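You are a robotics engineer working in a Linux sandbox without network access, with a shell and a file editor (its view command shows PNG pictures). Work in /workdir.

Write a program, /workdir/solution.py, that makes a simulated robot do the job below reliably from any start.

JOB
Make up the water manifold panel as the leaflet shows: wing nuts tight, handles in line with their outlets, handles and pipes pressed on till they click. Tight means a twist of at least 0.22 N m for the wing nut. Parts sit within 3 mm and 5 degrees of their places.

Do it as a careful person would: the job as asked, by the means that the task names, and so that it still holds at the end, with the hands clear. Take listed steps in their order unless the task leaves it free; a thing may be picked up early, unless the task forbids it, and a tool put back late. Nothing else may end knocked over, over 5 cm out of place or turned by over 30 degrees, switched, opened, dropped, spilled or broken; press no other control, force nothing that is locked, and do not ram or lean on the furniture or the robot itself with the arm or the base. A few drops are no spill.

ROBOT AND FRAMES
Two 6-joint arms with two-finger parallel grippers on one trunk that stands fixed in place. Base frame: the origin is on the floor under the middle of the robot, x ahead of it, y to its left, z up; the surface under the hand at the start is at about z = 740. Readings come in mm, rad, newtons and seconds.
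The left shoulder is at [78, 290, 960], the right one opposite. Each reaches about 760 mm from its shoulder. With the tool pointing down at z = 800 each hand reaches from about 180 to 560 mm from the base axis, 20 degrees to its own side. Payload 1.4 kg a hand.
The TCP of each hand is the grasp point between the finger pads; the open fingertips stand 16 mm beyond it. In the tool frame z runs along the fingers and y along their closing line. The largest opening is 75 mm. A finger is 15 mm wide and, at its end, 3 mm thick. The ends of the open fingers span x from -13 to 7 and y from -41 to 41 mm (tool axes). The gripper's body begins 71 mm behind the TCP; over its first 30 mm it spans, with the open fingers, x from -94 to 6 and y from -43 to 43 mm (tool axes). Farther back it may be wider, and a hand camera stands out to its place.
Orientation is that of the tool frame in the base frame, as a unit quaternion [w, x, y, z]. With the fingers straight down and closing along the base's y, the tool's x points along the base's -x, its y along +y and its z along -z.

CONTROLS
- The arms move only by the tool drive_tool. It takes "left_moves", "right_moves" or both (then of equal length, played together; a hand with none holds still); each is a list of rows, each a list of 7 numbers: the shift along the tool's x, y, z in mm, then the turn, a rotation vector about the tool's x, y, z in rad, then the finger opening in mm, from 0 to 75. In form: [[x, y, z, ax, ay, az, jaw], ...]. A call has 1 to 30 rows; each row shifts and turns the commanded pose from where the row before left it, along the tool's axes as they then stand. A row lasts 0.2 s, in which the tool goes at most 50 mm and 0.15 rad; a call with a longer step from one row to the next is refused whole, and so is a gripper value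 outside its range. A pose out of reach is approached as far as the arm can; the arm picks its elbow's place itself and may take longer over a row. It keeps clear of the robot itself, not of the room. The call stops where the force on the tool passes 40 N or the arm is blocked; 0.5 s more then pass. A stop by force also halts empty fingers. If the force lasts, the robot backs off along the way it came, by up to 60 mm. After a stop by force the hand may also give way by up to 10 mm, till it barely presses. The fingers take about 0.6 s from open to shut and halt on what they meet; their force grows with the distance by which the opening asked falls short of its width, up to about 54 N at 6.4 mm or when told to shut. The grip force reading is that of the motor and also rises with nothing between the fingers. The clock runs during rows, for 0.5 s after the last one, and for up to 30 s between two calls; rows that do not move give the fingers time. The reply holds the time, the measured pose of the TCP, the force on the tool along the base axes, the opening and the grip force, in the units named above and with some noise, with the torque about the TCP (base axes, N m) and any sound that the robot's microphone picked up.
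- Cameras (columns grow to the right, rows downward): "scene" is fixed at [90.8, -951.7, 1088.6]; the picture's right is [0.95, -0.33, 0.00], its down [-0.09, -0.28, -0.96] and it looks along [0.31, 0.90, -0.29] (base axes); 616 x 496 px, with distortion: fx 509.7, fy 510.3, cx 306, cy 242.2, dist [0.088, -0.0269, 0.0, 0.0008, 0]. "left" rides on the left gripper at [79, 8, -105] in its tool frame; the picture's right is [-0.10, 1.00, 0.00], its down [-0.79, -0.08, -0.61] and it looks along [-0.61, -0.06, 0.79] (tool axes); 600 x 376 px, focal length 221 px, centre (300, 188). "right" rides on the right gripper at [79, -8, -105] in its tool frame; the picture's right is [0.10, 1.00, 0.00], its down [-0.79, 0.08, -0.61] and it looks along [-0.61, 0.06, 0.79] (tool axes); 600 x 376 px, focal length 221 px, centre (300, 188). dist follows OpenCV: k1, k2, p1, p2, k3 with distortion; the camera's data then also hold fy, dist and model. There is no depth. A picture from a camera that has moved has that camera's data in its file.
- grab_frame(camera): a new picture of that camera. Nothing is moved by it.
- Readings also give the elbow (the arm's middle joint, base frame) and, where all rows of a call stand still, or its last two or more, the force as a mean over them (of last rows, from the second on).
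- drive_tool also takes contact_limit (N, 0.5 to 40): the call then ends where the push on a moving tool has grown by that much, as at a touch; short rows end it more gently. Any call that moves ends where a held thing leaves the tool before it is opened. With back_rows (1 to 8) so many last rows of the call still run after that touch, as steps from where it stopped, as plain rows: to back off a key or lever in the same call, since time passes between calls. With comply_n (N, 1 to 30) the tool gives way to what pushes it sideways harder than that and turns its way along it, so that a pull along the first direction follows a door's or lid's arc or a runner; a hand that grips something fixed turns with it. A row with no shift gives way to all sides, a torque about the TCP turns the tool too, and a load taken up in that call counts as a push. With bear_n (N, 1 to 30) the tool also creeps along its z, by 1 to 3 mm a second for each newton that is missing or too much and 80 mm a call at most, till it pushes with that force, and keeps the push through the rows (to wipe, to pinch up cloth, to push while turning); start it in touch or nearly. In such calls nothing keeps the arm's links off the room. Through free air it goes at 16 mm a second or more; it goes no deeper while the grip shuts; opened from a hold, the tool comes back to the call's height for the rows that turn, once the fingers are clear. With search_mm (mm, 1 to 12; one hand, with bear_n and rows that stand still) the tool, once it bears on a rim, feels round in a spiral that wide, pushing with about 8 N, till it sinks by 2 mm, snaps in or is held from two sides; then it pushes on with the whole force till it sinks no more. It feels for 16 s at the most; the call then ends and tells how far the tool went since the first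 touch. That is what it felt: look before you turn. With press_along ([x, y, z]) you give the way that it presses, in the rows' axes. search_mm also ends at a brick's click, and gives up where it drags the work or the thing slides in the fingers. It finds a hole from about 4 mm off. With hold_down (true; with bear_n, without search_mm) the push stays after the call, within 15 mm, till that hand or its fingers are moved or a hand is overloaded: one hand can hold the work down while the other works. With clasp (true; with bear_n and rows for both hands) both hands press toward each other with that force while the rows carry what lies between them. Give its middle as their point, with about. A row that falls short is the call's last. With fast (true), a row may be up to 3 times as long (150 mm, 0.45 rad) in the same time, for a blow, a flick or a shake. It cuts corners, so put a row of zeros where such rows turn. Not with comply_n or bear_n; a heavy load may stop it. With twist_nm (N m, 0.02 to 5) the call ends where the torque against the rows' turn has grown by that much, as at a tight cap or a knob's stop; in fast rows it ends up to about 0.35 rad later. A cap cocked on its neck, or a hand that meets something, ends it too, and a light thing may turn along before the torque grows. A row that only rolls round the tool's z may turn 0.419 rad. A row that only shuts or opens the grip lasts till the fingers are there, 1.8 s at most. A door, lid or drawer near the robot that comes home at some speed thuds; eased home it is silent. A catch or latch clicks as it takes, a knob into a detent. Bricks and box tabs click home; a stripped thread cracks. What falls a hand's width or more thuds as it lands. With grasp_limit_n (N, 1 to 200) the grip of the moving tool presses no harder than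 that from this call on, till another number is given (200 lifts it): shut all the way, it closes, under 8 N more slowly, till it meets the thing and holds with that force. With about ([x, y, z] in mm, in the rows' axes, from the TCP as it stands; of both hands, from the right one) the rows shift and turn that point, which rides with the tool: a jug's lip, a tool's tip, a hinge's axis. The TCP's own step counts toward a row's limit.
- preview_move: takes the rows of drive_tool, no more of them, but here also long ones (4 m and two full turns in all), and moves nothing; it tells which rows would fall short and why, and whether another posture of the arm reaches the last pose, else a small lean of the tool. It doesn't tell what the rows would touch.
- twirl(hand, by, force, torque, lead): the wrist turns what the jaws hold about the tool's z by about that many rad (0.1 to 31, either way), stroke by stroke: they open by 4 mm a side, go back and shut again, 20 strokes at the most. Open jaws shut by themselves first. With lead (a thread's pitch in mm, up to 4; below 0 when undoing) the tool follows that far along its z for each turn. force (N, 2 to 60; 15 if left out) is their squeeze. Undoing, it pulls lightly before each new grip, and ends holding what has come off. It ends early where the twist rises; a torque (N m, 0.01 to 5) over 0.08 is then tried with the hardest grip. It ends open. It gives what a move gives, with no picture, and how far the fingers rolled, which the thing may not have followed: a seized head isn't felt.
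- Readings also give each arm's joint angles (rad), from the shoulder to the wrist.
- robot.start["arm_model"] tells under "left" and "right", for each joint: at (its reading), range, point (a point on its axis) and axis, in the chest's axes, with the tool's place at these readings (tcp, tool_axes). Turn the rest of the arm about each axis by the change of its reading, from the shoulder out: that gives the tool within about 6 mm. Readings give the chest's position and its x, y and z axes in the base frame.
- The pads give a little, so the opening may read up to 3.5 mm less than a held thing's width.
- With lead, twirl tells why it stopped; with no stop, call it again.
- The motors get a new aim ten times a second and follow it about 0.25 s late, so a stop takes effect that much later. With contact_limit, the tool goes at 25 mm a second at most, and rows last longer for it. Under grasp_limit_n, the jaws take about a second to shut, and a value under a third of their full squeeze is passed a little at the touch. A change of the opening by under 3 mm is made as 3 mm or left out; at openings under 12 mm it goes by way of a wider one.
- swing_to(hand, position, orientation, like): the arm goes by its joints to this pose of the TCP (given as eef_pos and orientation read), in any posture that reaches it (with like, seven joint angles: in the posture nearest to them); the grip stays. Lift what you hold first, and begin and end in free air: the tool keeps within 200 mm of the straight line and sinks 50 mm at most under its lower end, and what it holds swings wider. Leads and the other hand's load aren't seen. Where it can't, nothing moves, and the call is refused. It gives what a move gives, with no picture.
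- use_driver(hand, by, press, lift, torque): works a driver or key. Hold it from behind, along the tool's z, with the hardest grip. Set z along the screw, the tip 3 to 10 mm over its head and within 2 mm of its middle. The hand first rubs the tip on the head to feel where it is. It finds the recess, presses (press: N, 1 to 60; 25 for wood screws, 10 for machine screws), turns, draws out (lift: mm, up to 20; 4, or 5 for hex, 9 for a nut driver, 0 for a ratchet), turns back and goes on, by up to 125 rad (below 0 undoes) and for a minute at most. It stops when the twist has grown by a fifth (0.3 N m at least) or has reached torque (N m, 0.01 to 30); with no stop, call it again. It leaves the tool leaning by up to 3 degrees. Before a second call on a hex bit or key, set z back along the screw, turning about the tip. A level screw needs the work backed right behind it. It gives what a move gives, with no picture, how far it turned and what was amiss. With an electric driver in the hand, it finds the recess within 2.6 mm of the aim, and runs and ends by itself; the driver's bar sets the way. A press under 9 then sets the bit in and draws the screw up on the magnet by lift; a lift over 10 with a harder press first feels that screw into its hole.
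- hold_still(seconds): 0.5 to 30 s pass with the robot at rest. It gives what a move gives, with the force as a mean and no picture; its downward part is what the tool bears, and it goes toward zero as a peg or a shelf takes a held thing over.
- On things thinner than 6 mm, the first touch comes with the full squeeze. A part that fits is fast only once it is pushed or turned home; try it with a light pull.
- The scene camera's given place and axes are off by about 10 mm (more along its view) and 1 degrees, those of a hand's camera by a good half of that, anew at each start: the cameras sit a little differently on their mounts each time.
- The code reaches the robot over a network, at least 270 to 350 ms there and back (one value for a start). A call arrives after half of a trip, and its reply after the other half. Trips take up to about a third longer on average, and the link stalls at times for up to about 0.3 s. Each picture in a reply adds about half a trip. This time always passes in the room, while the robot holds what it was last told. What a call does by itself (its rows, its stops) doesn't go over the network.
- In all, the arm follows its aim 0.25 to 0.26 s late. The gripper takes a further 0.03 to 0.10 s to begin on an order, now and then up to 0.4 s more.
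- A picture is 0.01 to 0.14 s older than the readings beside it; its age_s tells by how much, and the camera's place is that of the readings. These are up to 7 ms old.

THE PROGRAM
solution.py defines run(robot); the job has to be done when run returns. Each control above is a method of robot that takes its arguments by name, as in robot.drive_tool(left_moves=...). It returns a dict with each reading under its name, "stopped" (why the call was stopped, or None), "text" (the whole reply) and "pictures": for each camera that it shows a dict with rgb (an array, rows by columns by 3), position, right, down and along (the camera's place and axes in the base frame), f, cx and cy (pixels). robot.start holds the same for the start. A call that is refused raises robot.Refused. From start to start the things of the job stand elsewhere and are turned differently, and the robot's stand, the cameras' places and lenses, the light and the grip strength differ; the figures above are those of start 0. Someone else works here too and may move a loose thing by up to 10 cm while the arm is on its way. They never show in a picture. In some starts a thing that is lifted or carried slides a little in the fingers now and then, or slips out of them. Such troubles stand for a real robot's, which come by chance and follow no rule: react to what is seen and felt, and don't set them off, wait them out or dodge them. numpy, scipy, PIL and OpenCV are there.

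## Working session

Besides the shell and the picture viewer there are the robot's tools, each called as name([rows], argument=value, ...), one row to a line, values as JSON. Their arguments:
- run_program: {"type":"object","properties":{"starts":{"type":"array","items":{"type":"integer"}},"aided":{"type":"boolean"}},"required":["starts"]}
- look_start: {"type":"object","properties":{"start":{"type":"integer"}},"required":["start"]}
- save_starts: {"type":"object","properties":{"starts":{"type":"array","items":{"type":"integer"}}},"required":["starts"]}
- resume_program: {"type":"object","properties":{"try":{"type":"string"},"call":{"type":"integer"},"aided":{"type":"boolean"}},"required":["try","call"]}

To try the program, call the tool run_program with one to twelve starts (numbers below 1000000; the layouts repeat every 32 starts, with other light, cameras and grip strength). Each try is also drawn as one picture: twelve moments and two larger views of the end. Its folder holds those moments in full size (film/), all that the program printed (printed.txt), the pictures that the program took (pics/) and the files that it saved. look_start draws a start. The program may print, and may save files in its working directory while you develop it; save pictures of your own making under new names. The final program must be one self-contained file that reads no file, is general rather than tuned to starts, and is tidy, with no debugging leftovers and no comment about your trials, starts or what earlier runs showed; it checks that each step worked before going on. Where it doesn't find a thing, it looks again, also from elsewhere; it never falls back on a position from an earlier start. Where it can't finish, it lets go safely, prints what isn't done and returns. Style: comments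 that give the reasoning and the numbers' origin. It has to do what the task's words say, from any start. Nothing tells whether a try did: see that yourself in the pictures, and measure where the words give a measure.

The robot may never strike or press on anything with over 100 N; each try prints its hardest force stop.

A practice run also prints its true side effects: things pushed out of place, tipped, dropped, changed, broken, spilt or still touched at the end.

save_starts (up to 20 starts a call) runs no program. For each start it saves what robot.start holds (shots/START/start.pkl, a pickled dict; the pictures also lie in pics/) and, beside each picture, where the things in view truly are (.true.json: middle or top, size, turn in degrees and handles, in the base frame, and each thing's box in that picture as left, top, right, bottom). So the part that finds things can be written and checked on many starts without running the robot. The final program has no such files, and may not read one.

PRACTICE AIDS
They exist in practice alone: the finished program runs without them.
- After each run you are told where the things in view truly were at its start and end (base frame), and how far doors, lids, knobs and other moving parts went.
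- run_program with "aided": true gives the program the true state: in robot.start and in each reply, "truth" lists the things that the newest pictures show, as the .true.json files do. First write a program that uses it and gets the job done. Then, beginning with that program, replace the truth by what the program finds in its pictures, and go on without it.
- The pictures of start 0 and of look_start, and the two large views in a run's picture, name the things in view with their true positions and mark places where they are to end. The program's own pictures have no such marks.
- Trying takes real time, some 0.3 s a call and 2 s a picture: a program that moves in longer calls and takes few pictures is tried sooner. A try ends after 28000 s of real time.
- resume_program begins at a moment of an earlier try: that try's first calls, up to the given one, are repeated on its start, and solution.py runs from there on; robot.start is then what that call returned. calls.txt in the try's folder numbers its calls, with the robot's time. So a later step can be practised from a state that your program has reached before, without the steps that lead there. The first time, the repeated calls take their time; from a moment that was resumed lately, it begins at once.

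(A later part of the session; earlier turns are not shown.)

```bash
cd /workdir; cat src/world.py
```

```text
# ---------------------------------------------------------------- where things are

def adjoint(T):
    """Turns a small motion (turn, shift) in T's own axes into one about the base's origin."""
    A = np.zeros((6, 6))
    A[:3, :3] = A[3:, 3:] = T[:3, :3]
    A[3:, :3] = np.cross(np.eye(3), T[:3, 3]) @ T[:3, :3]
    return A


def nudge(step):
    return pose(rot(step[:3]), step[3:])


def spread(up, yaw, tilt, level, height):
    """The covariance of a pose, from its deviations about and along an axis and across it."""
    along = np.outer(up, up)
    across = np.eye(3) - along
    return block_diag(yaw ** 2 * along + tilt ** 2 * across, height ** 2 * along + level ** 2 * across)


def scatter(cov, count):
    scale = np.sqrt(np.diag(cov).clip(1e-18))
    size, axes = np.linalg.eigh(cov / np.outer(scale, scale))
    return DICE.normal(size=(count, len(cov))) * np.sqrt(size.clip(0)) @ axes.T * scale


class Thing:
    """A rigid body whose pose is kept relative to its carrier: the room, another thing or a hand."""

    def __init__(self, world, name, shape, size=6, rough=False):
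        self.world, self.name, self.shape, self.rough = world, name, shape, rough
        self.local, self.carrier = None, None
        self.misses = 0   # in how many pictures in a row it was not where I thought
        self.slot = world.allot(self, size)

    @property
    def T(self):
        return self.local if self.carrier is None else self.carrier.T @ self.local

    def shift(self, step):
        if len(step) and self.local is not None:
            self.local = self.local @ nudge(step)

    def jacobian(self):
        J = np.zeros((6, len(self.world.P))) if self.carrier is None else self.carrier.jacobian()
        if self.slot.stop > self.slot.start:
            J[:, self.slot] = adjoint(self.T)
        return J

    def put(self, T, cov, carrier=None):
        """Starts the estimate afresh at this pose in the base frame."""
        self.carrier, self.local = carrier, T if carrier is None else inv(carrier.T) @ T
        P = self.world.P
        P[self.slot] = P[:, self.slot] = 0
        P[self.slot, self.slot] = cov

    def loosen(self, cov):
        self.world.P[self.slot, self.slot] += cov


class Ghost:
    """A shape at a pose relative to a thing, outside the filter."""
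    rough = False

    def __init__(self, shape, local, carrier):
        self.shape, self.local, self.carrier = shape, local, carrier

    @property
    def T(self):
        return self.carrier.T @ self.local


class Limb:
    """An arm as it truly stands: the readings, corrected by what its pictures have shown.

    The errors are the base's pose, each joint's zero and give under weight, a passing
    error in each joint that fades as the arm moves on, and the camera's seat."""
    BASE, ZERO, GIVE, PLAY, MOUNT = (slice(i, i + 6) for i in range(0, 30, 6))
    USUAL = np.r_[0, -0.015, 0, 0, 0, 0, np.zeros(6), 0, 0.001, 0.001, 0.008, 0.015, 0.005, np.zeros(12)]
    SIGMA = np.r_[[0.015] * 3, [6] * 3, [0.03] * 6, 0, 0.001, 0.002, 0.008, 0.01, 0.01,
                  0.0015, 0.0015, 0.0015, 0.003, 0.003, 0.003, [0.008] * 3, [5.5] * 3]
    MASSES = 1.5, 1.0, 0.5, 0.4, 0.7   # kg, upper arm to gripper, as is usual for such an arm

    def __init__(self, world, start, hand):
        self.world, self.hand = world, hand
        self.chain = Chain(start, hand)
        self.mount = inv(self.chain.home) @ camera_pose(start['pictures'][hand])
        self.slot = world.allot(self, 30)
        self.play = slice(self.slot.start + self.PLAY.start, self.slot.start + self.PLAY.stop)
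        self.error = self.USUAL.copy()
        world.P[self.slot, self.slot] = np.diag(self.SIGMA ** 2)
        self.q = self.q_seen = self.chain.at.copy()
        self.load, self._T, self.balance = 0.0, None, np.ones(3, "f4")
        self.opening = np.inf
        self.fingers, self.palm = Thing(world, 'fingers', None, 0), Thing(world, 'palm', palm_shape(), 0, rough=True)
        for part in self.fingers, self.palm:
            part.carrier, part.local = self, np.eye(4)
        self.set(self.q, start[hand + '_opening'])

    def set(self, q, opening=None):
        self.q, self._T = np.array(q), None
        if opening is not None and abs(opening - self.opening) > 0.05:
            self.opening, self.fingers.shape = opening, fingers_shape(max(opening, 0))

    def shift(self, step):
        self.error, self._T = self.error + step, None

    def _joints(self, q):
        F = np.array(self.chain.frames(q))
        points = np.einsum('jab,jb->ja', F[:, :3, :3], self.chain.point) + F[:, :3, 3]
        return points, np.einsum('jab,jb->ja', F[:, :3, :3], self.chain.axis), F[-1] @ self.chain.home

    def _torques(self, q):
        """What gravity puts on each joint, in N m."""
        p, axes, T = self._joints(q)
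        centres = np.array([(p[1] + p[2]) / 2, (p[2] + p[3]) / 2, p[4], p[5], carry(T, np.array([[-40, 0, -95]]))[0], T[:3, 3]])
        weight = np.array([*self.MASSES, self.load])[:, None] * -9.81e-3 * UP
        return np.array([np.cross(centres[max(j - 1, 0):] - p[j], weight[max(j - 1, 0):]).sum(0) @ axes[j] for j in range(6)])

    def _bend(self, q):
        return self.error[self.ZERO] + self.error[self.PLAY] + self.error[self.GIVE] * self._torques(q)

    def _base(self):
        foot = pose(None, self.chain.point[0])
        return foot @ nudge(self.error[self.BASE]) @ inv(foot)

    def true(self, q):
        return self._base() @ self.chain.fk(q + self._bend(q))

    def reading(self, T):
        """The joint readings at which the tool truly has this pose."""
        true = self.chain.ik(inv(self._base()) @ T)[0]
        return true - self._bend(true - self._bend(true))

    def room(self, T):
        """How far from the joints' limits these true poses are, in rad."""
        true, _ = self.chain.ik(inv(self._base()) @ T)
        q = true - self._bend(self.q)
        limits = np.minimum(q - self.chain.lo, self.chain.hi - q).min(-1)
        return np.minimum(limits, q[..., 2] - self.chain.zero[2] - 0.4)   # a nearly straight elbow cannot be placed finely

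    @property
    def T(self):
        if self._T is None:
            self._T = self.true(self.q)
        return self._T

    @property
    def lens(self):
        return self.mount @ nudge(self.error[self.MOUNT])

    @property
    def camera(self):
        return self.T @ self.lens

    def jacobian(self, camera=False):
        p, axes, _ = self._joints(self.q + self._bend(self.q))
        joints = adjoint(self._base()) @ np.hstack([axes, np.cross(p, axes)]).T
        J = np.zeros((6, len(self.world.P)))
        J[:, self.slot] = np.hstack([adjoint(self._base() @ pose(None, self.chain.point[0])), joints,
                                     joints * self._torques(self.q), joints, adjoint(self.camera) * camera])
        return J

    def loosen(self, times):
        self.world.P[self.play, self.play] += np.diag((times * self.SIGMA[self.PLAY]) ** 2)

    def age(self):
        """Lets the passing error fade by the way that the arm has gone since the last picture."""
        keep = 0.95 * np.exp(-np.linalg.norm(self.q - self.q_seen) / 0.5)
        self.q_seen = self.q.copy()
        self.world.P[self.play] *= keep
        self.world.P[:, self.play] *= keep
        self.loosen(np.sqrt(1 - keep ** 2))
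        self.error[self.PLAY] *= keep
        self._T = None


def camera_pose(picture):
    axes = np.array([picture['right'], picture['down'], picture['along']]).T
    return pose(Rot.from_matrix(axes).as_matrix(), picture['position'])


# The tint of each stuff (red against green, yellow against blue) and how far it strays.
TINTS = {RED: (0.35, 0.23, 0.13, 0.13), BLUE: (-0.09, -0.28, 0.06, 0.11), WOOD: (0.08, 0.17, 0.04, 0.055),
         MAT: (-0.01, 0.035, 0.03, 0.05), GREY: (0.02, 0.045, 0.035, 0.05), STEEL: (0.03, 0.05, 0.06, 0.09),
         BRASS: (0.12, 0.32, 0.09, 0.12), BLACK: (0.015, 0.04, 0.04, 0.055), HAND: (0.01, 0.01, 0.09, 0.12)}


def tint(rgb):
    r, g, b = np.moveaxis(np.asarray(rgb, 'f4'), -1, 0)
    total = r + g + b + 12   # the 12 calms the grain in the darkest pixels
    return np.stack([(r - g) / total, (r + g - 2 * b) / total / 3 ** 0.5], -1)


def gloom(rgb):
    """From 0 to 1: how far a pixel may be black stuff whatever its tint, as that mirrors what is near."""
    return 1 / (1 + (rgb.sum(-1, keepdims=True) / 150) ** 2)


class View:
    """One picture of a hand's camera."""

    def __init__(self, limb, picture):
        self.limb, self.rgb = limb, np.ascontiguousarray(picture['rgb'][..., :3])
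        self.f = picture['f']
        self.centre = np.array([picture['cx'], picture['cy']]) - 0.5   # pixel centres lie on whole numbers
        self.size = np.array(self.rgb.shape[1::-1])
        self.q = limb.chain.ik(camera_pose(picture) @ inv(limb.mount))[0]
        self.report = {}   # for each thing the share of its edges that were matched, and their length

    @property
    def floats(self):
        return self.rgb.astype('f4')

    def anchor(self, thing):
        """Keeps the camera's pose relative to a thing, so that it follows later corrections."""
        self.ground, self.local = thing, inv(thing.T) @ self.limb.camera
        self.fingers = [Ghost(part.shape, inv(thing.T) @ part.T, thing) for part in (self.limb.fingers, self.limb.palm)]

    @property
    def camera(self):
        return self.ground.T @ self.local

    def share(self, *things):
        """The matched share of these things' edges, or None where too little of them is in sight."""
        seen = np.array([self.report[t] for t in things if t in self.report]).reshape(-1, 2)
        return np.average(seen[:, 0], weights=seen[:, 1]) if seen[:, 1].sum() > 25 else None

    def project(self, p):
        return p[..., :2] / np.maximum(p[..., 2:], 1) * self.f + self.centre

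    def rays(self, uv):
        return unit(np.concatenate([(uv - self.centre) / self.f, np.ones(uv.shape[:-1] + (1,))], -1))

    def inside(self, uv, margin=2):
        return ((uv >= margin) & (uv <= self.size - 1 - margin)).all(-1)


def cast(things, eye, rays):
    """Distance, stuff, normal and index of the thing that each ray meets first."""
    depth, stuff = np.full(len(rays), np.inf), np.zeros(len(rays), int)
    normal, which = np.zeros_like(rays), np.full(len(rays), -1)
    for k, thing in enumerate(things):
        T = thing.T
        d, s, n = thing.shape.cast((eye - T[:3, 3]) @ T[:3, :3], rays @ T[:3, :3])
        first = d < depth
        depth[first], stuff[first], normal[first], which[first] = d[first], s[first], n[first] @ T[:3, :3].T, k
    return depth, stuff, normal, which


class Edges:
    """The things' edges as a camera should see them, and the edges near them in its picture."""

    def __init__(self, view, things, reach):
        C, scenery = view.limb.camera, things + [t for t in view.limb.world.things() if t not in things]
        found = []
        for k, thing in enumerate(things):
            M = inv(C) @ thing.T
            e = thing.shape.edges[thing.shape.outline(inv(M)[:3, 3])]
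            p = carry(M, e[:, 0])
            uv = view.project(p)
            run = view.project(p + e[:, 1] @ M[:3, :3].T) - uv
            found.append(np.c_[np.full(len(p), k), p, uv, run][(p[:, 2] > 25) & view.inside(uv, 3)])
        a = np.vstack(found)
        length = np.linalg.norm(a[:, 6:], axis=1) + 1e-9
        n = a[:, [7, 6]] * [1, -1] / length[:, None]
        uv = a[:, 4:6]
        rays = view.rays(np.vstack([uv, uv - 0.9 * n, uv + 0.9 * n])) @ C[:3, :3].T
        depth, stuff, normal, which = cast(scenery, C[:3, 3], rays)
        stuff, normal, which = stuff.reshape(3, -1), normal.reshape(3, -1, 3), which.reshape(3, -1)
        border = stuff[1] != stuff[2]
        crease = ~border & ((normal[1] * normal[2]).sum(1) < 0.5) & (stuff[1] != HAND)
        keep = (depth[:len(a)] > np.linalg.norm(a[:, 1:4], axis=1) - 0.5) & (border | crease)
        keep &= (which[1:] == a[:, 0]).any(0) & ~np.array([t.rough for t in scenery] + [False])[which[1:]].any(0)
        self.which, self.uv, self.n = a[keep, 0].astype(int), uv[keep], n[keep]
        # Neighbours closer than 2.5 pixels tell the same. Creases are rounded and count less, but for
        # the black bars': those are their clearest edges, and easily taken for their outline.
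        self.stuff, self.sharp = stuff[1:, keep], (border | (stuff[1] == BLACK))[keep]
        self.weight = np.minimum(length[keep] / 2.5, 1) * np.where(self.sharp, 1, 0.2)
        p = a[keep, 1:4]
        pull = np.c_[self.n, -(self.n * p[:, :2]).sum(1) / p[:, 2]] * view.f / p[:, 2:] @ C[:3, :3].T
        self.points = carry(C, p)
        self.J = np.c_[np.cross(self.points, pull), pull]   # pixels across the edge for a motion about the origin
        if len(p):
            self._search(view, reach)

    def _search(self, view, reach):
        t = np.arange(-np.ceil(reach) - 3, np.ceil(reach) + 3.1, 0.5)
        at = (self.uv[:, None] + self.n[:, None] * t[:, None]).astype('f4')
        line = cv2.remap(view.floats, at, None, cv2.INTER_CUBIC, borderMode=cv2.BORDER_REPLICATE).clip(0)
        slope = np.linalg.norm(gaussian_filter1d(line, 1.3, 1, order=1), axis=2) * 2
        smooth = gaussian_filter1d(line, 1.3, 1)
        tints = tint(smooth * view.limb.balance)
        left, mid, right = slope[:, 4:-6], slope[:, 5:-5], slope[:, 6:-4]
        self.offset = t[5:-5] + (0.25 * (left - right) / np.minimum(left + right - 2 * mid, -1e-3)).clip(-0.3, 0.3)
        # An edge counts by its contrast, and by how well the colours 2 pixels to either side suit the model.
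        faint = 2.5 + 0.025 * smooth[:, 5:-5].sum(2)
        self.score = ((mid >= left) & (mid > right)) * mid ** 2 / (mid ** 2 + faint ** 2)
        table = np.array([TINTS.get(s, (0, 0, 9, 9)) for s in range(HAND + 1)], 'f4')
        sides, usual = (tints[:, 1:-9], tints[:, 9:-1]), table[self.stuff][:, :, None]
        wanted = (usual[1] - usual[0])[..., :2] * (usual[..., 2:] < 1).all(0)
        size = (wanted ** 2).sum(2) + 1e-9
        dark = gloom(smooth)
        for seen, own, toward, stuff, dim in zip(sides, usual, (wanted, -wanted), self.stuff, (dark[:, 1:-9], dark[:, 9:-1])):
            off = (seen - own[..., :2]) * (1 - dim * (stuff == BLACK)[:, None, None])
            off -= toward * ((off * toward).sum(2) / size).clip(0, 0.35)[..., None]   # colour bleeds over an edge
            self.score *= (0.08 + np.exp(-0.5 * ((off / own[..., 2:]) ** 2).sum(2))).clip(0, 0.5) / 0.5
        darker = (self.stuff[0] == HAND) * 1. - (self.stuff[1] == HAND)   # the fingers are darker than most things
        self.score *= np.where(darker[:, None] * (smooth[:, 9:-1] - smooth[:, 1:-9]).sum(2) < 0, 0.3, 1)
        share = ((sides[1] - sides[0]) * wanted).sum(2) / size
        self.score *= np.where(size > 0.01, (share * 3.5).clip(0.03, 1), 1)

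    def pick(self, expected, width):
        """Each sample's best edge within about this width of where it is expected, and its score."""
        vote = self.score * np.exp(-0.5 * ((self.offset - expected[:, None]) / width[:, None]) ** 2)
        best = np.arange(len(vote)), vote.argmax(1)
        return self.offset[best], self.score[best]

    def trial(self, rows, mean, cov, doubt):
        """The motion that puts most samples on edges, by ever narrower random trials, and that share."""
        J, middle = self.J[rows], self.score.shape[1] // 2
        x, width = mean + scatter(cov, int(min(500 * doubt, 5000))), min(0.6 * doubt, 3.5)
        while True:
            table = gaussian_filter1d(maximum_filter1d(self.score[rows], 2 * int(width * 1.3) + 1, 1), width, 1)
            table[:, [0, -1]] = 0
            at = np.rint(2 * x @ J.T + middle).astype(int).clip(0, 2 * middle)
            share = table[np.arange(len(J)), at] @ self.weight[rows] / self.weight[rows].sum()
            x = x[np.argsort(-share)[:50]]
            if width < 0.9:
                return x[0], share.max()
            near = np.linalg.solve(np.eye(6) + cov @ J.T @ J * 6 / len(J) / width ** 2, cov)
            x, width = np.vstack([x, np.repeat(x, 30, 0) + scatter(near, 1500)]), width * 0.75


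class World:
    """One Kalman filter over the errors of both arms and the poses of all things."""

    def __init__(self):
        self.P, self.members = np.zeros((0, 0)), []

    def allot(self, member, size):
        self.members.append(member)
        self.P = np.pad(self.P, (0, size))
        return slice(len(self.P) - size, len(self.P))

    def things(self):
        return [m for m in self.members if isinstance(m, Thing) and m.local is not None]

    def shift(self, step):
        for member in self.members:
            member.shift(step[member.slot])

    def save(self):
        return self.P.copy(), [m.error.copy() if isinstance(m, Limb) else m.local for m in self.members]

    def restore(self, saved):
        self.P = saved[0].copy()
        for member, state in zip(self.members, saved[1]):
            if isinstance(member, Limb):
                member.shift(state - member.error)
            else:
                member.local = state

    def _solve(self, H, b):
        used = np.nonzero(H.any(0))[0]
        gain = self.P[:, used] @ np.linalg.inv(np.eye(len(used)) + H[np.ix_(used, used)] @ self.P[np.ix_(used, used)])
        return gain @ b[used], gain @ H[np.ix_(used, used)] @ self.P[used]

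    def measure(self, J, miss, sigma):
        """A plain update: rows J of the state miss what was measured by so much."""
        step, gained = self._solve(J.T @ J / sigma ** 2, J.T @ miss / sigma ** 2)
        self.shift(step)
        self.P -= (gained + gained.T) / 2

    def _guess(self, edges, groups):
        """A first estimate for the fit: the things are tried in turn, the largest first."""
        P, estimate = self.P.copy(), np.zeros(len(self.P))
        for thing, rows, A in sorted(groups, key=lambda group: -edges.weight[group[1]].sum()):
            rows = np.nonzero(rows & edges.sharp)[0]
            rows = rows[::len(rows) // 150 + 1]
            mean, cov, J = A @ estimate, A @ P @ A.T, edges.J[rows]
            doubt = np.sqrt(((J @ cov) * J).sum() / max(len(rows), 1))
            if doubt > 0.8 and len(rows) > 12:
                motion, share = edges.trial(rows, mean, cov, doubt)
                if share > 0.3:
                    H = 12 * J.T @ J / len(rows)
                    gain = P @ A.T @ np.linalg.solve(H @ cov + np.eye(6), H)
                    estimate, P = estimate + gain @ (motion - mean), P - gain @ A @ P
        return estimate

    def fit(self, view, things, rounds=2, reach=18):
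        """Fits the things' edges to a picture; returns each one's matched share and edge length."""
        limb = view.limb
        total, gained, width, report = np.zeros(len(self.P)), 0 * self.P, 3.5, {}
        for turn in range(rounds):
            edges = Edges(view, things, 3 if turn else reach)
            if not len(edges.uv):
                break
            lens = limb.jacobian(camera=True)
            groups = [(things[k], edges.which == k, things[k].jacobian() - lens) for k in np.unique(edges.which)]
            estimate = total if turn else self._guess(edges, groups)
            doubt, expected = np.zeros((2, len(edges.uv)))
            for thing, rows, A in groups:
                doubt[rows] = ((edges.J[rows] @ (A @ self.P @ A.T)) * edges.J[rows]).sum(1)
                expected[rows] = edges.J[rows] @ (A @ (estimate - total))
            doubt = 1 + 2 * np.sqrt(doubt.clip(0))
            for _ in range(4):
                near = np.minimum(doubt, width)
                offset, score = edges.pick(expected, near)
                weight = edges.weight * score / (1 + (2 * (offset - expected) / near) ** 2) ** 2 / 0.5 ** 2
                weight *= edges.sharp | (near < 2)
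                H, b = np.zeros_like(self.P), np.zeros(len(self.P))
                for thing, rows, A in groups:
                    JW = edges.J[rows].T * weight[rows]
                    info = JW @ edges.J[rows]
                    soft = np.linalg.inv(np.eye(6) + info @ self._shared(edges.points[rows], view))
                    H += A.T @ soft @ info @ A
                    b += A.T @ soft @ JW @ offset[rows]
                estimate, gained = self._solve(H, b + H @ total)
                for thing, rows, A in groups:
                    expected[rows] = edges.J[rows] @ (A @ (estimate - total))
                width = max(width * 0.85, 1.2)
            self.shift(estimate - total)
            total = estimate
            offset, score = edges.pick(expected, np.ones(len(expected)))
            good = np.minimum(score * 2, 1) * (abs(offset - expected) < 1)
            report = {thing: (np.average(good[rows], weights=edges.weight[rows]), edges.weight[rows].sum() * 2.5)
                      for thing, rows, A in groups}
        self.P -= (gained + gained.T) / 2
        return report

    def even_out(self, view):
        """Sets the camera's white balance so that the mat has its usual tint."""
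        uv = np.mgrid[10:view.size[0]:12, 5:view.size[1]:12].reshape(2, -1).T
        C = view.limb.camera
        mat = uv[cast(self.things(), C[:3, 3], view.rays(uv) @ C[:3, :3].T)[1] == MAT]
        if len(mat) > 40:
            rgb = view.floats[mat[:, 1], mat[:, 0]] + 4
            gains = np.array([0.34, 0.35, 0.31]) / np.median(rgb / rgb.sum(1, keepdims=True), 0)
            view.limb.balance += 0.4 * (gains.clip(0.85, 1.15) - view.limb.balance).astype('f4')

    @staticmethod
    def _shared(points, view):
        """The error that all edges of a thing share in one picture (blur, light, my models): 0.25 pixel."""
        middle = points.mean(0)
        sight = middle - view.limb.camera[:3, 3]
        mm = 0.25 * np.linalg.norm(sight) / view.f
        size = points.std(0).sum() * 1.5 + 3
        A = adjoint(pose(None, middle))
        deep = max(mm * np.linalg.norm(sight) / size, mm)
        return A @ spread(unit(sight), 0.5 * mm / size, mm / size, mm, deep) @ A.T
```

```bash
cd /workdir; cat src/plan.py src/space.py src/shapes.py
```

```text
# ---------------------------------------------------------------- grips and routes

X, Y, Z = np.eye(3)
NEVER = 1e3   # the cost of what cannot be done


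def round_about(axis, first, angles):
    return [spin(axis, a) @ first for a in np.radians(angles)]


class Kind:
    """A sort of part: its shape, how it can lie, what turns leave it the same, and how it can be held.

    A pinch is a point of the part, the closing lines through it, its width there, how far
    beyond the TCP that point may lie, and a cost that grows as the hold gets less sure.
    grips[i, k] is the tool's pose in the part's axes: the i-th way to hold it, in its k-th like copy.
    least is the share of its edges that a search must match; grey parts match other things more easily."""
    CLEAR = 5   # mm between each open finger and the part

    def __init__(self, name, shape, rests, same, pinches, least=0.35, mass=0.0):
        self.name, self.shape, self.least, self.mass = name, shape, least, mass
        self.rests = [self.resting(spin(X, np.radians(a))) for a in rests]
        self.same = np.array([pose(R, shape.middle * Z - R @ (shape.middle * Z)) for R in same])
        self.flip = pose(spin(X, np.pi), shape.middle - spin(X, np.pi) @ shape.middle)
        self.pattern = Pattern(shape)
        grips = []
        for point, lines, width, depths, cost in pinches:
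            for y in lines:
                for z in round_about(y, unit(np.cross(y, np.cross(y, Z)) if abs(y[2]) < 0.9 else X), range(0, 360, 10)):
                    R = np.array([np.cross(y, z), y, z]).T
                    # The pad's middle lies 2 mm to the fingers' wide side; near their tips it holds less well.
                    grips += [(pose(R, point - R @ [-2 + max(d - 10, 0) / 2, 0, d]), width, d, cost + max(d - 6, 0) ** 2 / 40) for d in depths]
        T, width, depth, cost = map(np.array, zip(*grips))
        fits = shape.depth(carry(T, skin(width)), 1).max(1) < 0.8
        for way in (0, 8, 16, 28):
            fits[fits] = shape.depth(carry(backed(T[fits], way), skin(width[fits] + 2 * self.CLEAR)), 3).max(1) < -2
        self.grips, self.width, self.depth, self.cost = self.same @ T[fits, None], width[fits], depth[fits], cost[fits]
        self.opening = self.width + 2 * self.CLEAR

    def resting(self, R):
        """The pose in which the part, turned so, touches a plane with its middle over the origin."""
        return pose(R, np.r_[-(R @ self.shape.middle)[:2], -(self.shape.corners @ R[2]).min()])


def manifold_kind(colour):
    side = 1 if colour == RED else -1
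    # The middle branch lies under the centre of mass; the body offers room between the branches.
    pinches = [(np.array([side * x, 0, 0]), round_about(X, k * Y, range(-30, 31, 10)), 20.3, (8,), 0) for x in (33, 41) for k in (1, -1)]
    pinches += [(np.array([0, y, 0]), round_about(Y, k * X, range(-30, 31, 10)), 30.4, (8,), 0.6) for y in (25, -25) for k in (1, -1)]
    return Kind('hot manifold' if colour == RED else 'cold manifold', manifold_shape(colour), (0,), [np.eye(3)], pinches, 0.4, 0.3)


def bar_kind():
    pinches = [(np.array([x, 0, z]), [Y], 16, (8, 11, 12.5), abs(x) / 60) for x in (-45, -36, -26, 0, 26, 36, 45) for z in (3.5, 8.5)]
    pinches += [(np.array([x, 0, 6]), [Z], 12, (8, 11), abs(x) / 60) for x in (-42, -24, 0, 24, 42)]
    return Kind('clamp bar', bar_shape(), (0, 90), [spin(Z, a) @ spin(X, b) for a in (0, np.pi) for b in (0, np.pi)], pinches, 0.48)


def nut_kind():
    pinches = [(np.array([0, 0, 6.5]), [Y], 14.8, (8, 11), 0), (np.array([0, 0, 14.5]), [X], 37.6, (8, 10.5, 12.5), 0.3)]
    return Kind('wing nut', nut_shape(), (0, 90), [np.eye(3), spin(Z, np.pi)], pinches, 0.53)


def handle_kind(colour):
    pinches = [(np.array([0, 0, 10]), [Y], 16, (7, 10, 12), 0), (np.array([0, 0, 10]), [X], 39.6, (7, 10, 12), 0.1),
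               (np.array([0, 0, 8.5]), [Z, -Z], 17, (10,), 0.1)]
    return Kind('red handle' if colour == RED else 'blue handle', handle_shape(colour), (0, 87, 180),
                [np.eye(3), spin(Z, np.pi)], pinches)


def pipe_kind(colour):
    pinches = [(np.array([0, 0, 72]), [X], 16, (0, 9), 0)]
    same = [spin(Z, a) @ spin(X, b) for a in np.radians(range(0, 360, 15)) for b in (0, np.pi)]
    return Kind('red pipe' if colour == RED else 'blue pipe', pipe_shape(colour), (0, 90), same, pinches, 0.42)


def lean_of(T):
    return np.arccos(np.clip(-T[..., 2, 2], -1, 1))


def pose_costs(arm, relief, T, opening, rise):
    """What it costs to have the open hand at each of these poses, and to get to and from them."""
    shape, opening, T = T.shape[:-2], np.broadcast_to(opening, T.shape[:-2]).ravel(), T.reshape(-1, 4, 4)
    lean, cost = lean_of(T), np.full(len(T), 2 * NEVER)
    # The gripper's body meets the bench at a lean of about 55 degrees; only higher up can it lean more.
    ok = np.nonzero(lean < np.minimum(0.95 + (T[:, 2, 3] - BOARD_Z).clip(0) / 150, 1.5))[0]
    room, slack = np.full((2, len(T)), 9.)
    for way in (lambda T: T, lambda T: backed(T, 35), lambda T: moved(T, rise * UP)):
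        room[ok] = np.minimum(room[ok], arm.reaches(way(T[ok]), relief))
        ok = ok[room[ok] > 0.04]
    for way in (0, 14, 35):
        slack[ok] = np.minimum(slack[ok], relief.slack(backed(T[ok], way), opening[ok]))
        cost[ok] = NEVER + 0.55 - slack[ok]   # tells a search how near it has come
        ok = ok[slack[ok] > 0.55]
    blind = relief.hides((backed(T[ok], 15) @ arm.lens)[:, :3, 3], T[ok, :3, 3], 45, 2)
    # A closing line that slopes shoves the part with its lower finger.
    cost[ok] = (lean[ok] / 0.6) ** 2 + 1.2 / slack[ok] ** 2 + 0.08 / room[ok] + 3 * T[ok, 2, 1] ** 2 + 2 * blind
    return cost.reshape(shape)


def picks(arm, relief, bare, part):
    """For each way to hold the part: the cost and the pose of the best pick where it lies.

    bare is the relief without the part: on it, the jaws must be free to shut. In a tight place
    the hand may stand somewhat askew or aside, as the shutting jaws square the part."""
    kind = part.kind
    way, copy = np.nonzero(arm.room(part.T @ kind.grips) > -0.3)
    way, copy = (index[lean_of(part.T @ kind.grips[way, copy]) < 1.6] for index in (way, copy))
    small = min(25 / kind.shape.radius, 1)
    usual = np.array([0.22, 0.07, 0.3 * small, 4, 3, 3, 4])   # turns, shifts and the gap beside each finger
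    off, tried = np.zeros((len(way), 7)), []
    for turn in range(4):
        pinch = pose(None, [-2, 0, 10])
        T = part.T @ kind.grips[way, copy] @ pinch @ poses(rot(off[:, :3]), off[:, 3:6]) @ inv(pinch)
        opening = np.minimum(kind.width[way] + 2 * (kind.CLEAR + off[:, 6]), 75)
        cost = pose_costs(arm, relief, T, opening, 30) + ((off / usual) ** 2).sum(1)
        for share in (0, 0.5):
            ok = np.nonzero(cost < NEVER)[0]
            cost[ok] += NEVER * (bare.slack(T[ok], kind.width[way[ok]] * (1 - share) + opening[ok] * share) < 0.2)
        tried.append((way, cost, T))
        if not len(way) or cost.min() < 2 and not turn:
            break
        parents = np.repeat(np.argsort(cost)[:250], 14)
        way, copy = way[parents], copy[parents]
        off = (off[parents] + DICE.normal(size=(len(way), 7)) * usual * 0.7 ** (turn + 1)).clip(-1.8 * usual, 1.8 * usual)
        off[:, 5] = np.maximum(off[:, 5], np.minimum(kind.depth[way] - 13, 0))   # the pads must still cover it
    way, cost, T = map(np.concatenate, zip(*tried))
    best = [(2 * NEVER, None)] * len(kind.grips)
    for i in np.argsort(-cost):
        best[way[i]] = cost[i], T[i]
    return best


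def eased(places, grips, kind):
    """The poses in which to let a part go so that it settles at these places.

    A small part rights itself from about 40 degrees, so up to 18 of a strong lean are saved."""
    T = places @ grips
    tilt = (lean_of(T) - 0.45).clip(0, 0.31) * (kind.shape.radius < 30)
    R = rot(unit(np.cross(UP, T[..., :3, 2]) + 1e-9).reshape(-1, 3) * tilt.reshape(-1, 1)).reshape(T.shape[:-2] + (3, 3))
    middle = carry(places, kind.shape.middle[None])[..., 0, :]
    return poses(R, middle - np.einsum('...ij,...j->...i', R, middle) + (0.5 + 9 * tilt[..., None]) * UP) @ places


def resting_places(kind, spots):
    """The part in each way that it can lie, at each of these spots, turned in steps of 30 degrees."""
    return np.array([pose(spin(UP, a), spot) @ rest for spot in spots for rest in kind.rests for a in np.radians(range(0, 360, 30))])


class Route:
    """The cheapest way of a part to one of its goals, set down and gripped anew as often as needed."""
    REGRIP = 4   # what one more stop on the way costs

    def __init__(self, part, picks, reliefs, goals, goal_costs, spots):
        kind, self.part, self.reliefs = part.kind, part, reliefs
        self.picks = picks
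        self.places = {arm: np.broadcast_to(goals[:, None, None], (len(goals),) + kind.grips.shape) for arm in reliefs}
        self.then = {arm: goal_costs(arm, reliefs[arm], goals[:, None, None] @ kind.grips, kind.opening[:, None]) for arm in reliefs}
        self.goals = len(goals)
        self._choose()
        if self.cost > 2 * self.REGRIP and len(spots):
            self._add_stops(resting_places(kind, spots)[:, None, None])
            self._choose()

    def _costs(self, arm, T):
        return pose_costs(arm, self.reliefs[arm], T, self.part.kind.opening[:, None], 30)

    def _add_stops(self, stops):
        kind, arms = self.part.kind, list(self.reliefs)
        drops = eased(stops, kind.grips, kind)
        up = np.array([self._costs(arm, stops @ kind.grips).min(2) + kind.cost for arm in arms])
        down = np.array([self._costs(arm, drops @ kind.grips) + self.REGRIP for arm in arms])
        onward = np.array([self.then[arm].min((0, 2)) for arm in arms])
        for _ in range(4):
            value = (up + onward[:, None]).min((0, 2))
            onward = np.minimum(onward, (down.min(3) + value[:, None]).min(1))
        self.stops = stops[:, 0, 0]
        for arm, costs in zip(arms, down):
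            self.places[arm] = np.concatenate([self.places[arm], drops])
            self.then[arm] = np.concatenate([self.then[arm], costs + value[:, None, None]])

    def _choose(self):
        kind = self.part.kind
        totals = {arm: [pick[0] for pick in self.picks[arm]] + kind.cost + self.then[arm].min((0, 2)) for arm in self.reliefs}
        self.arm = arm = min(totals, key=lambda arm: totals[arm].min())
        self.way, self.cost = totals[arm].argmin(), totals[arm].min()
        then = self.then[arm][:, self.way]
        place, copy = np.unravel_index(then.argmin(), then.shape)
        if self.cost >= NEVER:
            return
        self.pick = inv(self.part.T) @ self.picks[arm][self.way][1]
        # Of the like copies of the grip, one is the pick's as the part lies, and one suits the next place.
        self.grip = min(kind.grips[self.way], key=lambda G: np.dot(apart(G, self.pick), (1, 100)))
        self.hold = kind.grips[self.way, copy]
        self.goal = place if place < self.goals else None
        self.target = self.places[arm][place, self.way, copy]
        self.settled = self.target if place < self.goals else self.stops[place - self.goals]


# ---------------------------------------------------------------- free space

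def _hand_points():
    """Points on the hand's skin, the side to which the jaws move each, and the margin that each wants."""
    sections = np.vstack([FINGER, [-61, -92, 5, 2.7, 31]])
    rows = []
    for z in (15.5, 13, 10, 6, 2, -3, -8, -14, -20, -27, -34, -42, -51, -61):
        x0, x1, y0, y1 = (np.interp(-z, -sections[:, 0], column) for column in sections.T[1:])
        depth = 15.5 - z
        for x in np.linspace(x0, x1, int((x1 - x0) / (5 + depth / 8)) + 2):
            rows += [(x, side * y, z, side, 1 + depth / 16) for side in (1, -1) for y in (y0, y1)]
    rows += [(x, y, -71, 0, 6) for x in np.linspace(-94, 6, 6) for y in np.linspace(-43, 43, 6)]
    rows += [(x, y, -101, 0, 7) for x in np.linspace(-94, 6, 5) for y in (-46, 0, 46)]
    rows += [(x, y, -110, 0, 9) for x in (18, 32, 46, 60) for y in (-9, 9)]   # the camera's stalk, and the camera
    rows += [(92 + x, y, -116 + z, 0, 10) for x, z in ((-17, 0), (-9, 15), (9, 15), (17, 0), (5, -17)) for y in (-17, 0, 17)]
    rows += [(x, y, z, 0, 9) for z in (-135, -165, -200) for x, y in
             ((-5, 0), (-25, 32), (-25, -32), (-60, 38), (-60, -38), (-100, 36), (-100, -36), (-132, 15), (-132, -15))]
    rows = np.array(rows, 'f4')
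    return rows[:, :3], rows[:, 3:4] * np.array([0, 0.5, 0], 'f4'), rows[:, 4]


SKIN, SKIN_OPENS, SKIN_MARGIN = _hand_points()


def skin(opening):
    return SKIN + SKIN_OPENS * np.asarray(opening, 'f4')[..., None, None]


class Relief:
    """The room as a map of heights on a 1 mm grid, as one arm has to mind it."""
    CORNER, SIZE = np.array([0, -850]), (950, 1500)
    STEPS = np.array([0, 1, 2, 4, 7, 11, 17, 24], 'f4')   # the map is also kept widened by so many mm
    STAND = 165, 862   # the front edge and the top of the plate that carries the arms, by preview_move

    def __init__(self, things, posts=()):
        height = self.height = np.full(self.SIZE, BENCH_Z, 'f4')
        height[:self.STAND[0], 350:1350] = self.STAND[1]
        for thing in things:
            for solid in thing.shape.solids * (not thing.rough):
                self._draw(solid, thing.T)
        for p in posts:   # the other arm's foot and hand
            self._draw(rod(NONE, 2, p[:2], 125, 0, 1400), np.eye(4))
        maps = [height]
        for r in range(int(self.STEPS[-1])):
            height = cv2.dilate(height, cv2.getStructuringElement(cv2.MORPH_RECT if r % 3 == 1 else cv2.MORPH_CROSS, (3, 3)))
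            if r + 1 in self.STEPS:
                maps.append(height)
        self.maps = np.array(maps).reshape(len(maps), -1)

    def _draw(self, solid, T):
        corners, normals = carry(T, solid.corners) - np.append(self.CORNER, 0), solid.normals @ T[:3, :3].T
        low, high = (np.clip(c[:2], 0, self.SIZE).astype(int) for c in (corners.min(0), corners.max(0) + 2))
        patch, up = self.height[low[0]:high[0], low[1]:high[1]], normals[:, 2] > 0.1
        if patch.size:
            hull = cv2.convexHull(np.rint((corners[:, :2] - low)[:, ::-1] * 8).astype('i4'))
            covered = cv2.fillConvexPoly(np.zeros(patch.shape, 'u1'), hull, 1, shift=3) > 0
            x, y = (np.arange(low[k], high[k]) + self.CORNER[k] - T[k, 3] for k in (0, 1))
            faces = [(d - n[0] * x[:, None] - n[1] * y) / n[2] for n, d in zip(normals[up], solid.offsets[up])]
            np.maximum(patch, np.min(faces, 0) + T[2, 3], out=patch, where=covered)

    def cells(self, p):
        i = np.rint(p[..., :2] - self.CORNER).astype('i4')
        return i[..., 0].clip(0, self.SIZE[0] - 1) * self.SIZE[1] + i[..., 1].clip(0, self.SIZE[1] - 1)

    def top(self, p, step=0):
        return self.maps[step][self.cells(p)]

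    def gap(self, p, below=2):
        """About how far points are from what stands there; at rest a gap below counts double, as heights are surer."""
        cells, gap = self.cells(p), -99
        for r, heights in zip(self.STEPS, self.maps):
            gap = np.maximum(gap, np.minimum(r + 0.5, below * (p[..., 2] - heights[cells])))
        return gap

    def slack(self, T, opening):
        """The hand's least gap at each of these poses, as a multiple of the margin that it wants."""
        T, slack = T.astype('f4'), np.zeros(len(T))
        opening = np.broadcast_to(opening, len(T))
        for i in range(0, len(T), 500):
            part = slice(i, i + 500)
            slack[part] = (self.gap(carry(T[part], skin(opening[part]))) / SKIN_MARGIN).min(1)
        return slack

    def hides(self, eyes, p, own=25, step=4):
        """Whether something stands between each eye and its point; so many mm at the point are its own."""
        way = (eyes - p)[:, None]
        shares = (np.arange(own, 200, 3)[:, None] / np.linalg.norm(way, axis=2, keepdims=True)).clip(0, 1)
        steps = eyes[:, None] - way * (1 - shares)
        return (self.top(steps, step) > steps[..., 2]).any(1)


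# ---------------------------------------------------------------- the parts
# All sizes are the parts' own, in mm, measured in close pictures of them.

BENCH_Z = 740            # the surface under the hands, from the job's sheet
MAT_Z = BENCH_Z + 14     # the tray's mat
BOARD_Z = MAT_Z + 18     # the top of the panel's board
SEAT_X, SEAT_Z = 30, 25  # a seated manifold's axis, from the middle of the board's top
STUD_Y, STUD_TOP, BAR_Z = 92, 66, 40
BRANCHES = (-50, 0, 50)  # along the manifold
STEM_X, STEM_FOOT, STEM_TOP = 37, 14.4, 25.7   # from the manifold's axis
SOCKET_X, SOCKET_TOP, SOCKET_DEPTH = 78, 32, 20
PIPE_LENGTH = 90
RACK = [(x, 346) for x in (5, 65, 125)]   # the pipes' blocks, from the tray's middle, on either side


def panel_shape():
    """x points to the hot strip, y to the lettering; the origin is the middle of the board's top."""
    parts = [box(WOOD, -130, 130, -135, 135, -18, 0),
             box(RED, 95.4, 121, -75, 75, 0, 5.7), box(BLUE, -121, -95.4, -75, 75, 0, 5.7)]
    for s in (1, -1):
        ys = s * 84.2, s * 100.1
        parts += [box(GREY, -56, 56, *ys, 0, 10), box(GREY, -12, 12, s * 101, s * 107, 0, 47.5),
                  prism(GREY, 1, [(-14.2, 10), (14.2, 10), (14.2, 25), (12.5, 29), (-12.5, 29), (-14.2, 25)], *ys),
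                  rod(STEEL, 2, (0, s * STUD_Y), 2.9, 29, STUD_TOP, sides=12)]
        parts += [prism(GREY, 1, [(k * 46, 10), (k * 56, 10), (k * 56, 28.8), (k * 48, 28.8), (k * 46, 25)], *ys)
                  for k in (1, -1)]
    return Shape(parts)


def manifold_shape(colour):
    """In the panel's axes when seated; the origin is the middle of the body's axis."""
    side = 1 if colour == RED else -1
    parts = [rod(colour, 1, (0, 0), 15.2, -103.7, 103.7),
             rod(colour, 1, (0, 0), 18.9, 77, 82.4), rod(colour, 1, (0, 0), 18.9, -82.4, -77),
             rod(BRASS, 1, (0, 0), 13.3, 103.7, 122, sides=6, phase=0.5),
             rod(BRASS, 1, (0, 0), 12.6, -109.5, -103.7, sides=6, phase=0.5)]
    for y in BRANCHES:
        stem, socket = (side * STEM_X, y), (side * SOCKET_X, y)
        parts += [rod(colour, 0, (y, 0), 10.15, 0, socket[0]),
                  rod(colour, 2, socket, 12.1, -18.6, 11), rod(BRASS, 2, socket, 12.1, 11, SOCKET_TOP),
                  rod(HOLE, 2, socket, 8.8, SOCKET_TOP - 1, SOCKET_TOP + 0.05),
                  rod(BRASS, 2, stem, 9.2, 8, STEM_FOOT), rod(STEEL, 2, stem, 3.6, STEM_FOOT, STEM_TOP, sides=12)]
    return Shape(parts)


def handle_shape(colour):
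    """The blades lie along x; the origin is the mouth of the hub's hole."""
    half = [(18.6, 3.9), (19.8, 5.1), (19.8, 14.9), (18.6, 16.1)]
    return Shape([rod(colour, 2, (0, 0), 8, 0, 17.2), prism(colour, 1, half + [(-x, z) for x, z in half[::-1]], -4.5, 4.5),
                  rod(HOLE, 2, (0, 0), 4.3, -0.05, 1, sides=12)])


def nut_shape():
    """The wings lie along x; the origin is the middle of the hub's underside."""
    wing = np.array([(6.8, 2.3), (12.1, 4), (18.9, 12.2), (18.5, 17), (17.3, 19.7), (12.3, 19.6), (6, 10)])
    return Shape([rod(STEEL, 2, (0, 0), 7.8, 0, 11, taper=0.89), rod(HOLE, 2, (0, 0), 3.35, -0.05, 11.05, sides=12)]
                 + [prism(STEEL, 1, wing * [k, 1], -1.6, 1.6) for k in (1, -1)])


def bar_shape():
    return Shape([box(BLACK, -52, 52, -8, 8, 0, 11.8), rod(HOLE, 2, (0, 0), 4, -0.05, 11.85, sides=12)])


def pipe_shape(colour):
    return Shape([rod(colour, 2, (0, 0), 8, 0, PIPE_LENGTH), rod(HOLE, 2, (0, 0), 6, PIPE_LENGTH - 1, PIPE_LENGTH + 0.05)])


def tray_shape():
    """The mat with its two end rims and the blocks that hold the pipes."""
    parts = [box(MAT, -163, 163, -393.5, 393.5, -1.1, 0), box(WOOD, -163.2, 163.2, -400.8, 400.8, -14, -1.1)]
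    for s in (1, -1):
        parts.append(box(WOOD, -163.2, 163.2, s * 393.2, s * 400.8, -1.1, 13.1))
        parts += [box(WOOD, x - 18, x + 18, s * y - 18, s * y + 18, 0, 20) for x, y in RACK]
    return Shape(parts)


def leaflet_shape():
    """The room kept clear for the leaflet, from its foot on the bench; it leans back by about 28 degrees."""
    return Shape([prism(NONE, 1, [(-4, 0), (135, 300), (220, 300), (220, 0)], -290, 290)])


def stand_shape():
    """The plate that carries the arms, a little generous: it hides the bench's near edge."""
    return Shape([box(HAND, 0, 170, -500, 500, 850, 866)])


# A finger's sections: z, then its x from and to and its y from and to, y counted from the pad.
FINGER = np.array([[15.3, -3.6, 5.5, 0.4, 1.5], [13, -6.6, 6, 0.2, 1.8], [10, -9.7, 6.3, 0.1, 2.3], [0, -18, 5.8, 0.2, 4.1],
                   [-12, -28.6, 5.6, 0.6, 6.7], [-26, -40.7, 5.5, 1.5, 12.3], [-40, -55.5, 5.2, 1.7, 18.5]])


def fingers_shape(opening):
    parts = []
    for side in (1, -1):
        rings = [[(x, side * (y + opening / 2), z) for x, y in ((x0, y0), (x1, y0), (x1, y1), (x0, y1))]
                 for z, x0, x1, y0, y1 in FINGER]
        parts += [Solid(HAND, a, b) for a, b in zip(rings, rings[1:])]
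    return Shape(parts)


def palm_shape():
    """The fingers' roots, the gripper's body and the wrist, a little generous: it only hides things."""
    return Shape([prism(HAND, 1, [(7, -38), (-56, -38), (-96, -58), (-96, -72), (7, -72)], -66, 66),
                  box(HAND, -96, 8, -45, 45, -104, -72), box(HAND, -135, -10, -36, 36, -220, -104)])
```

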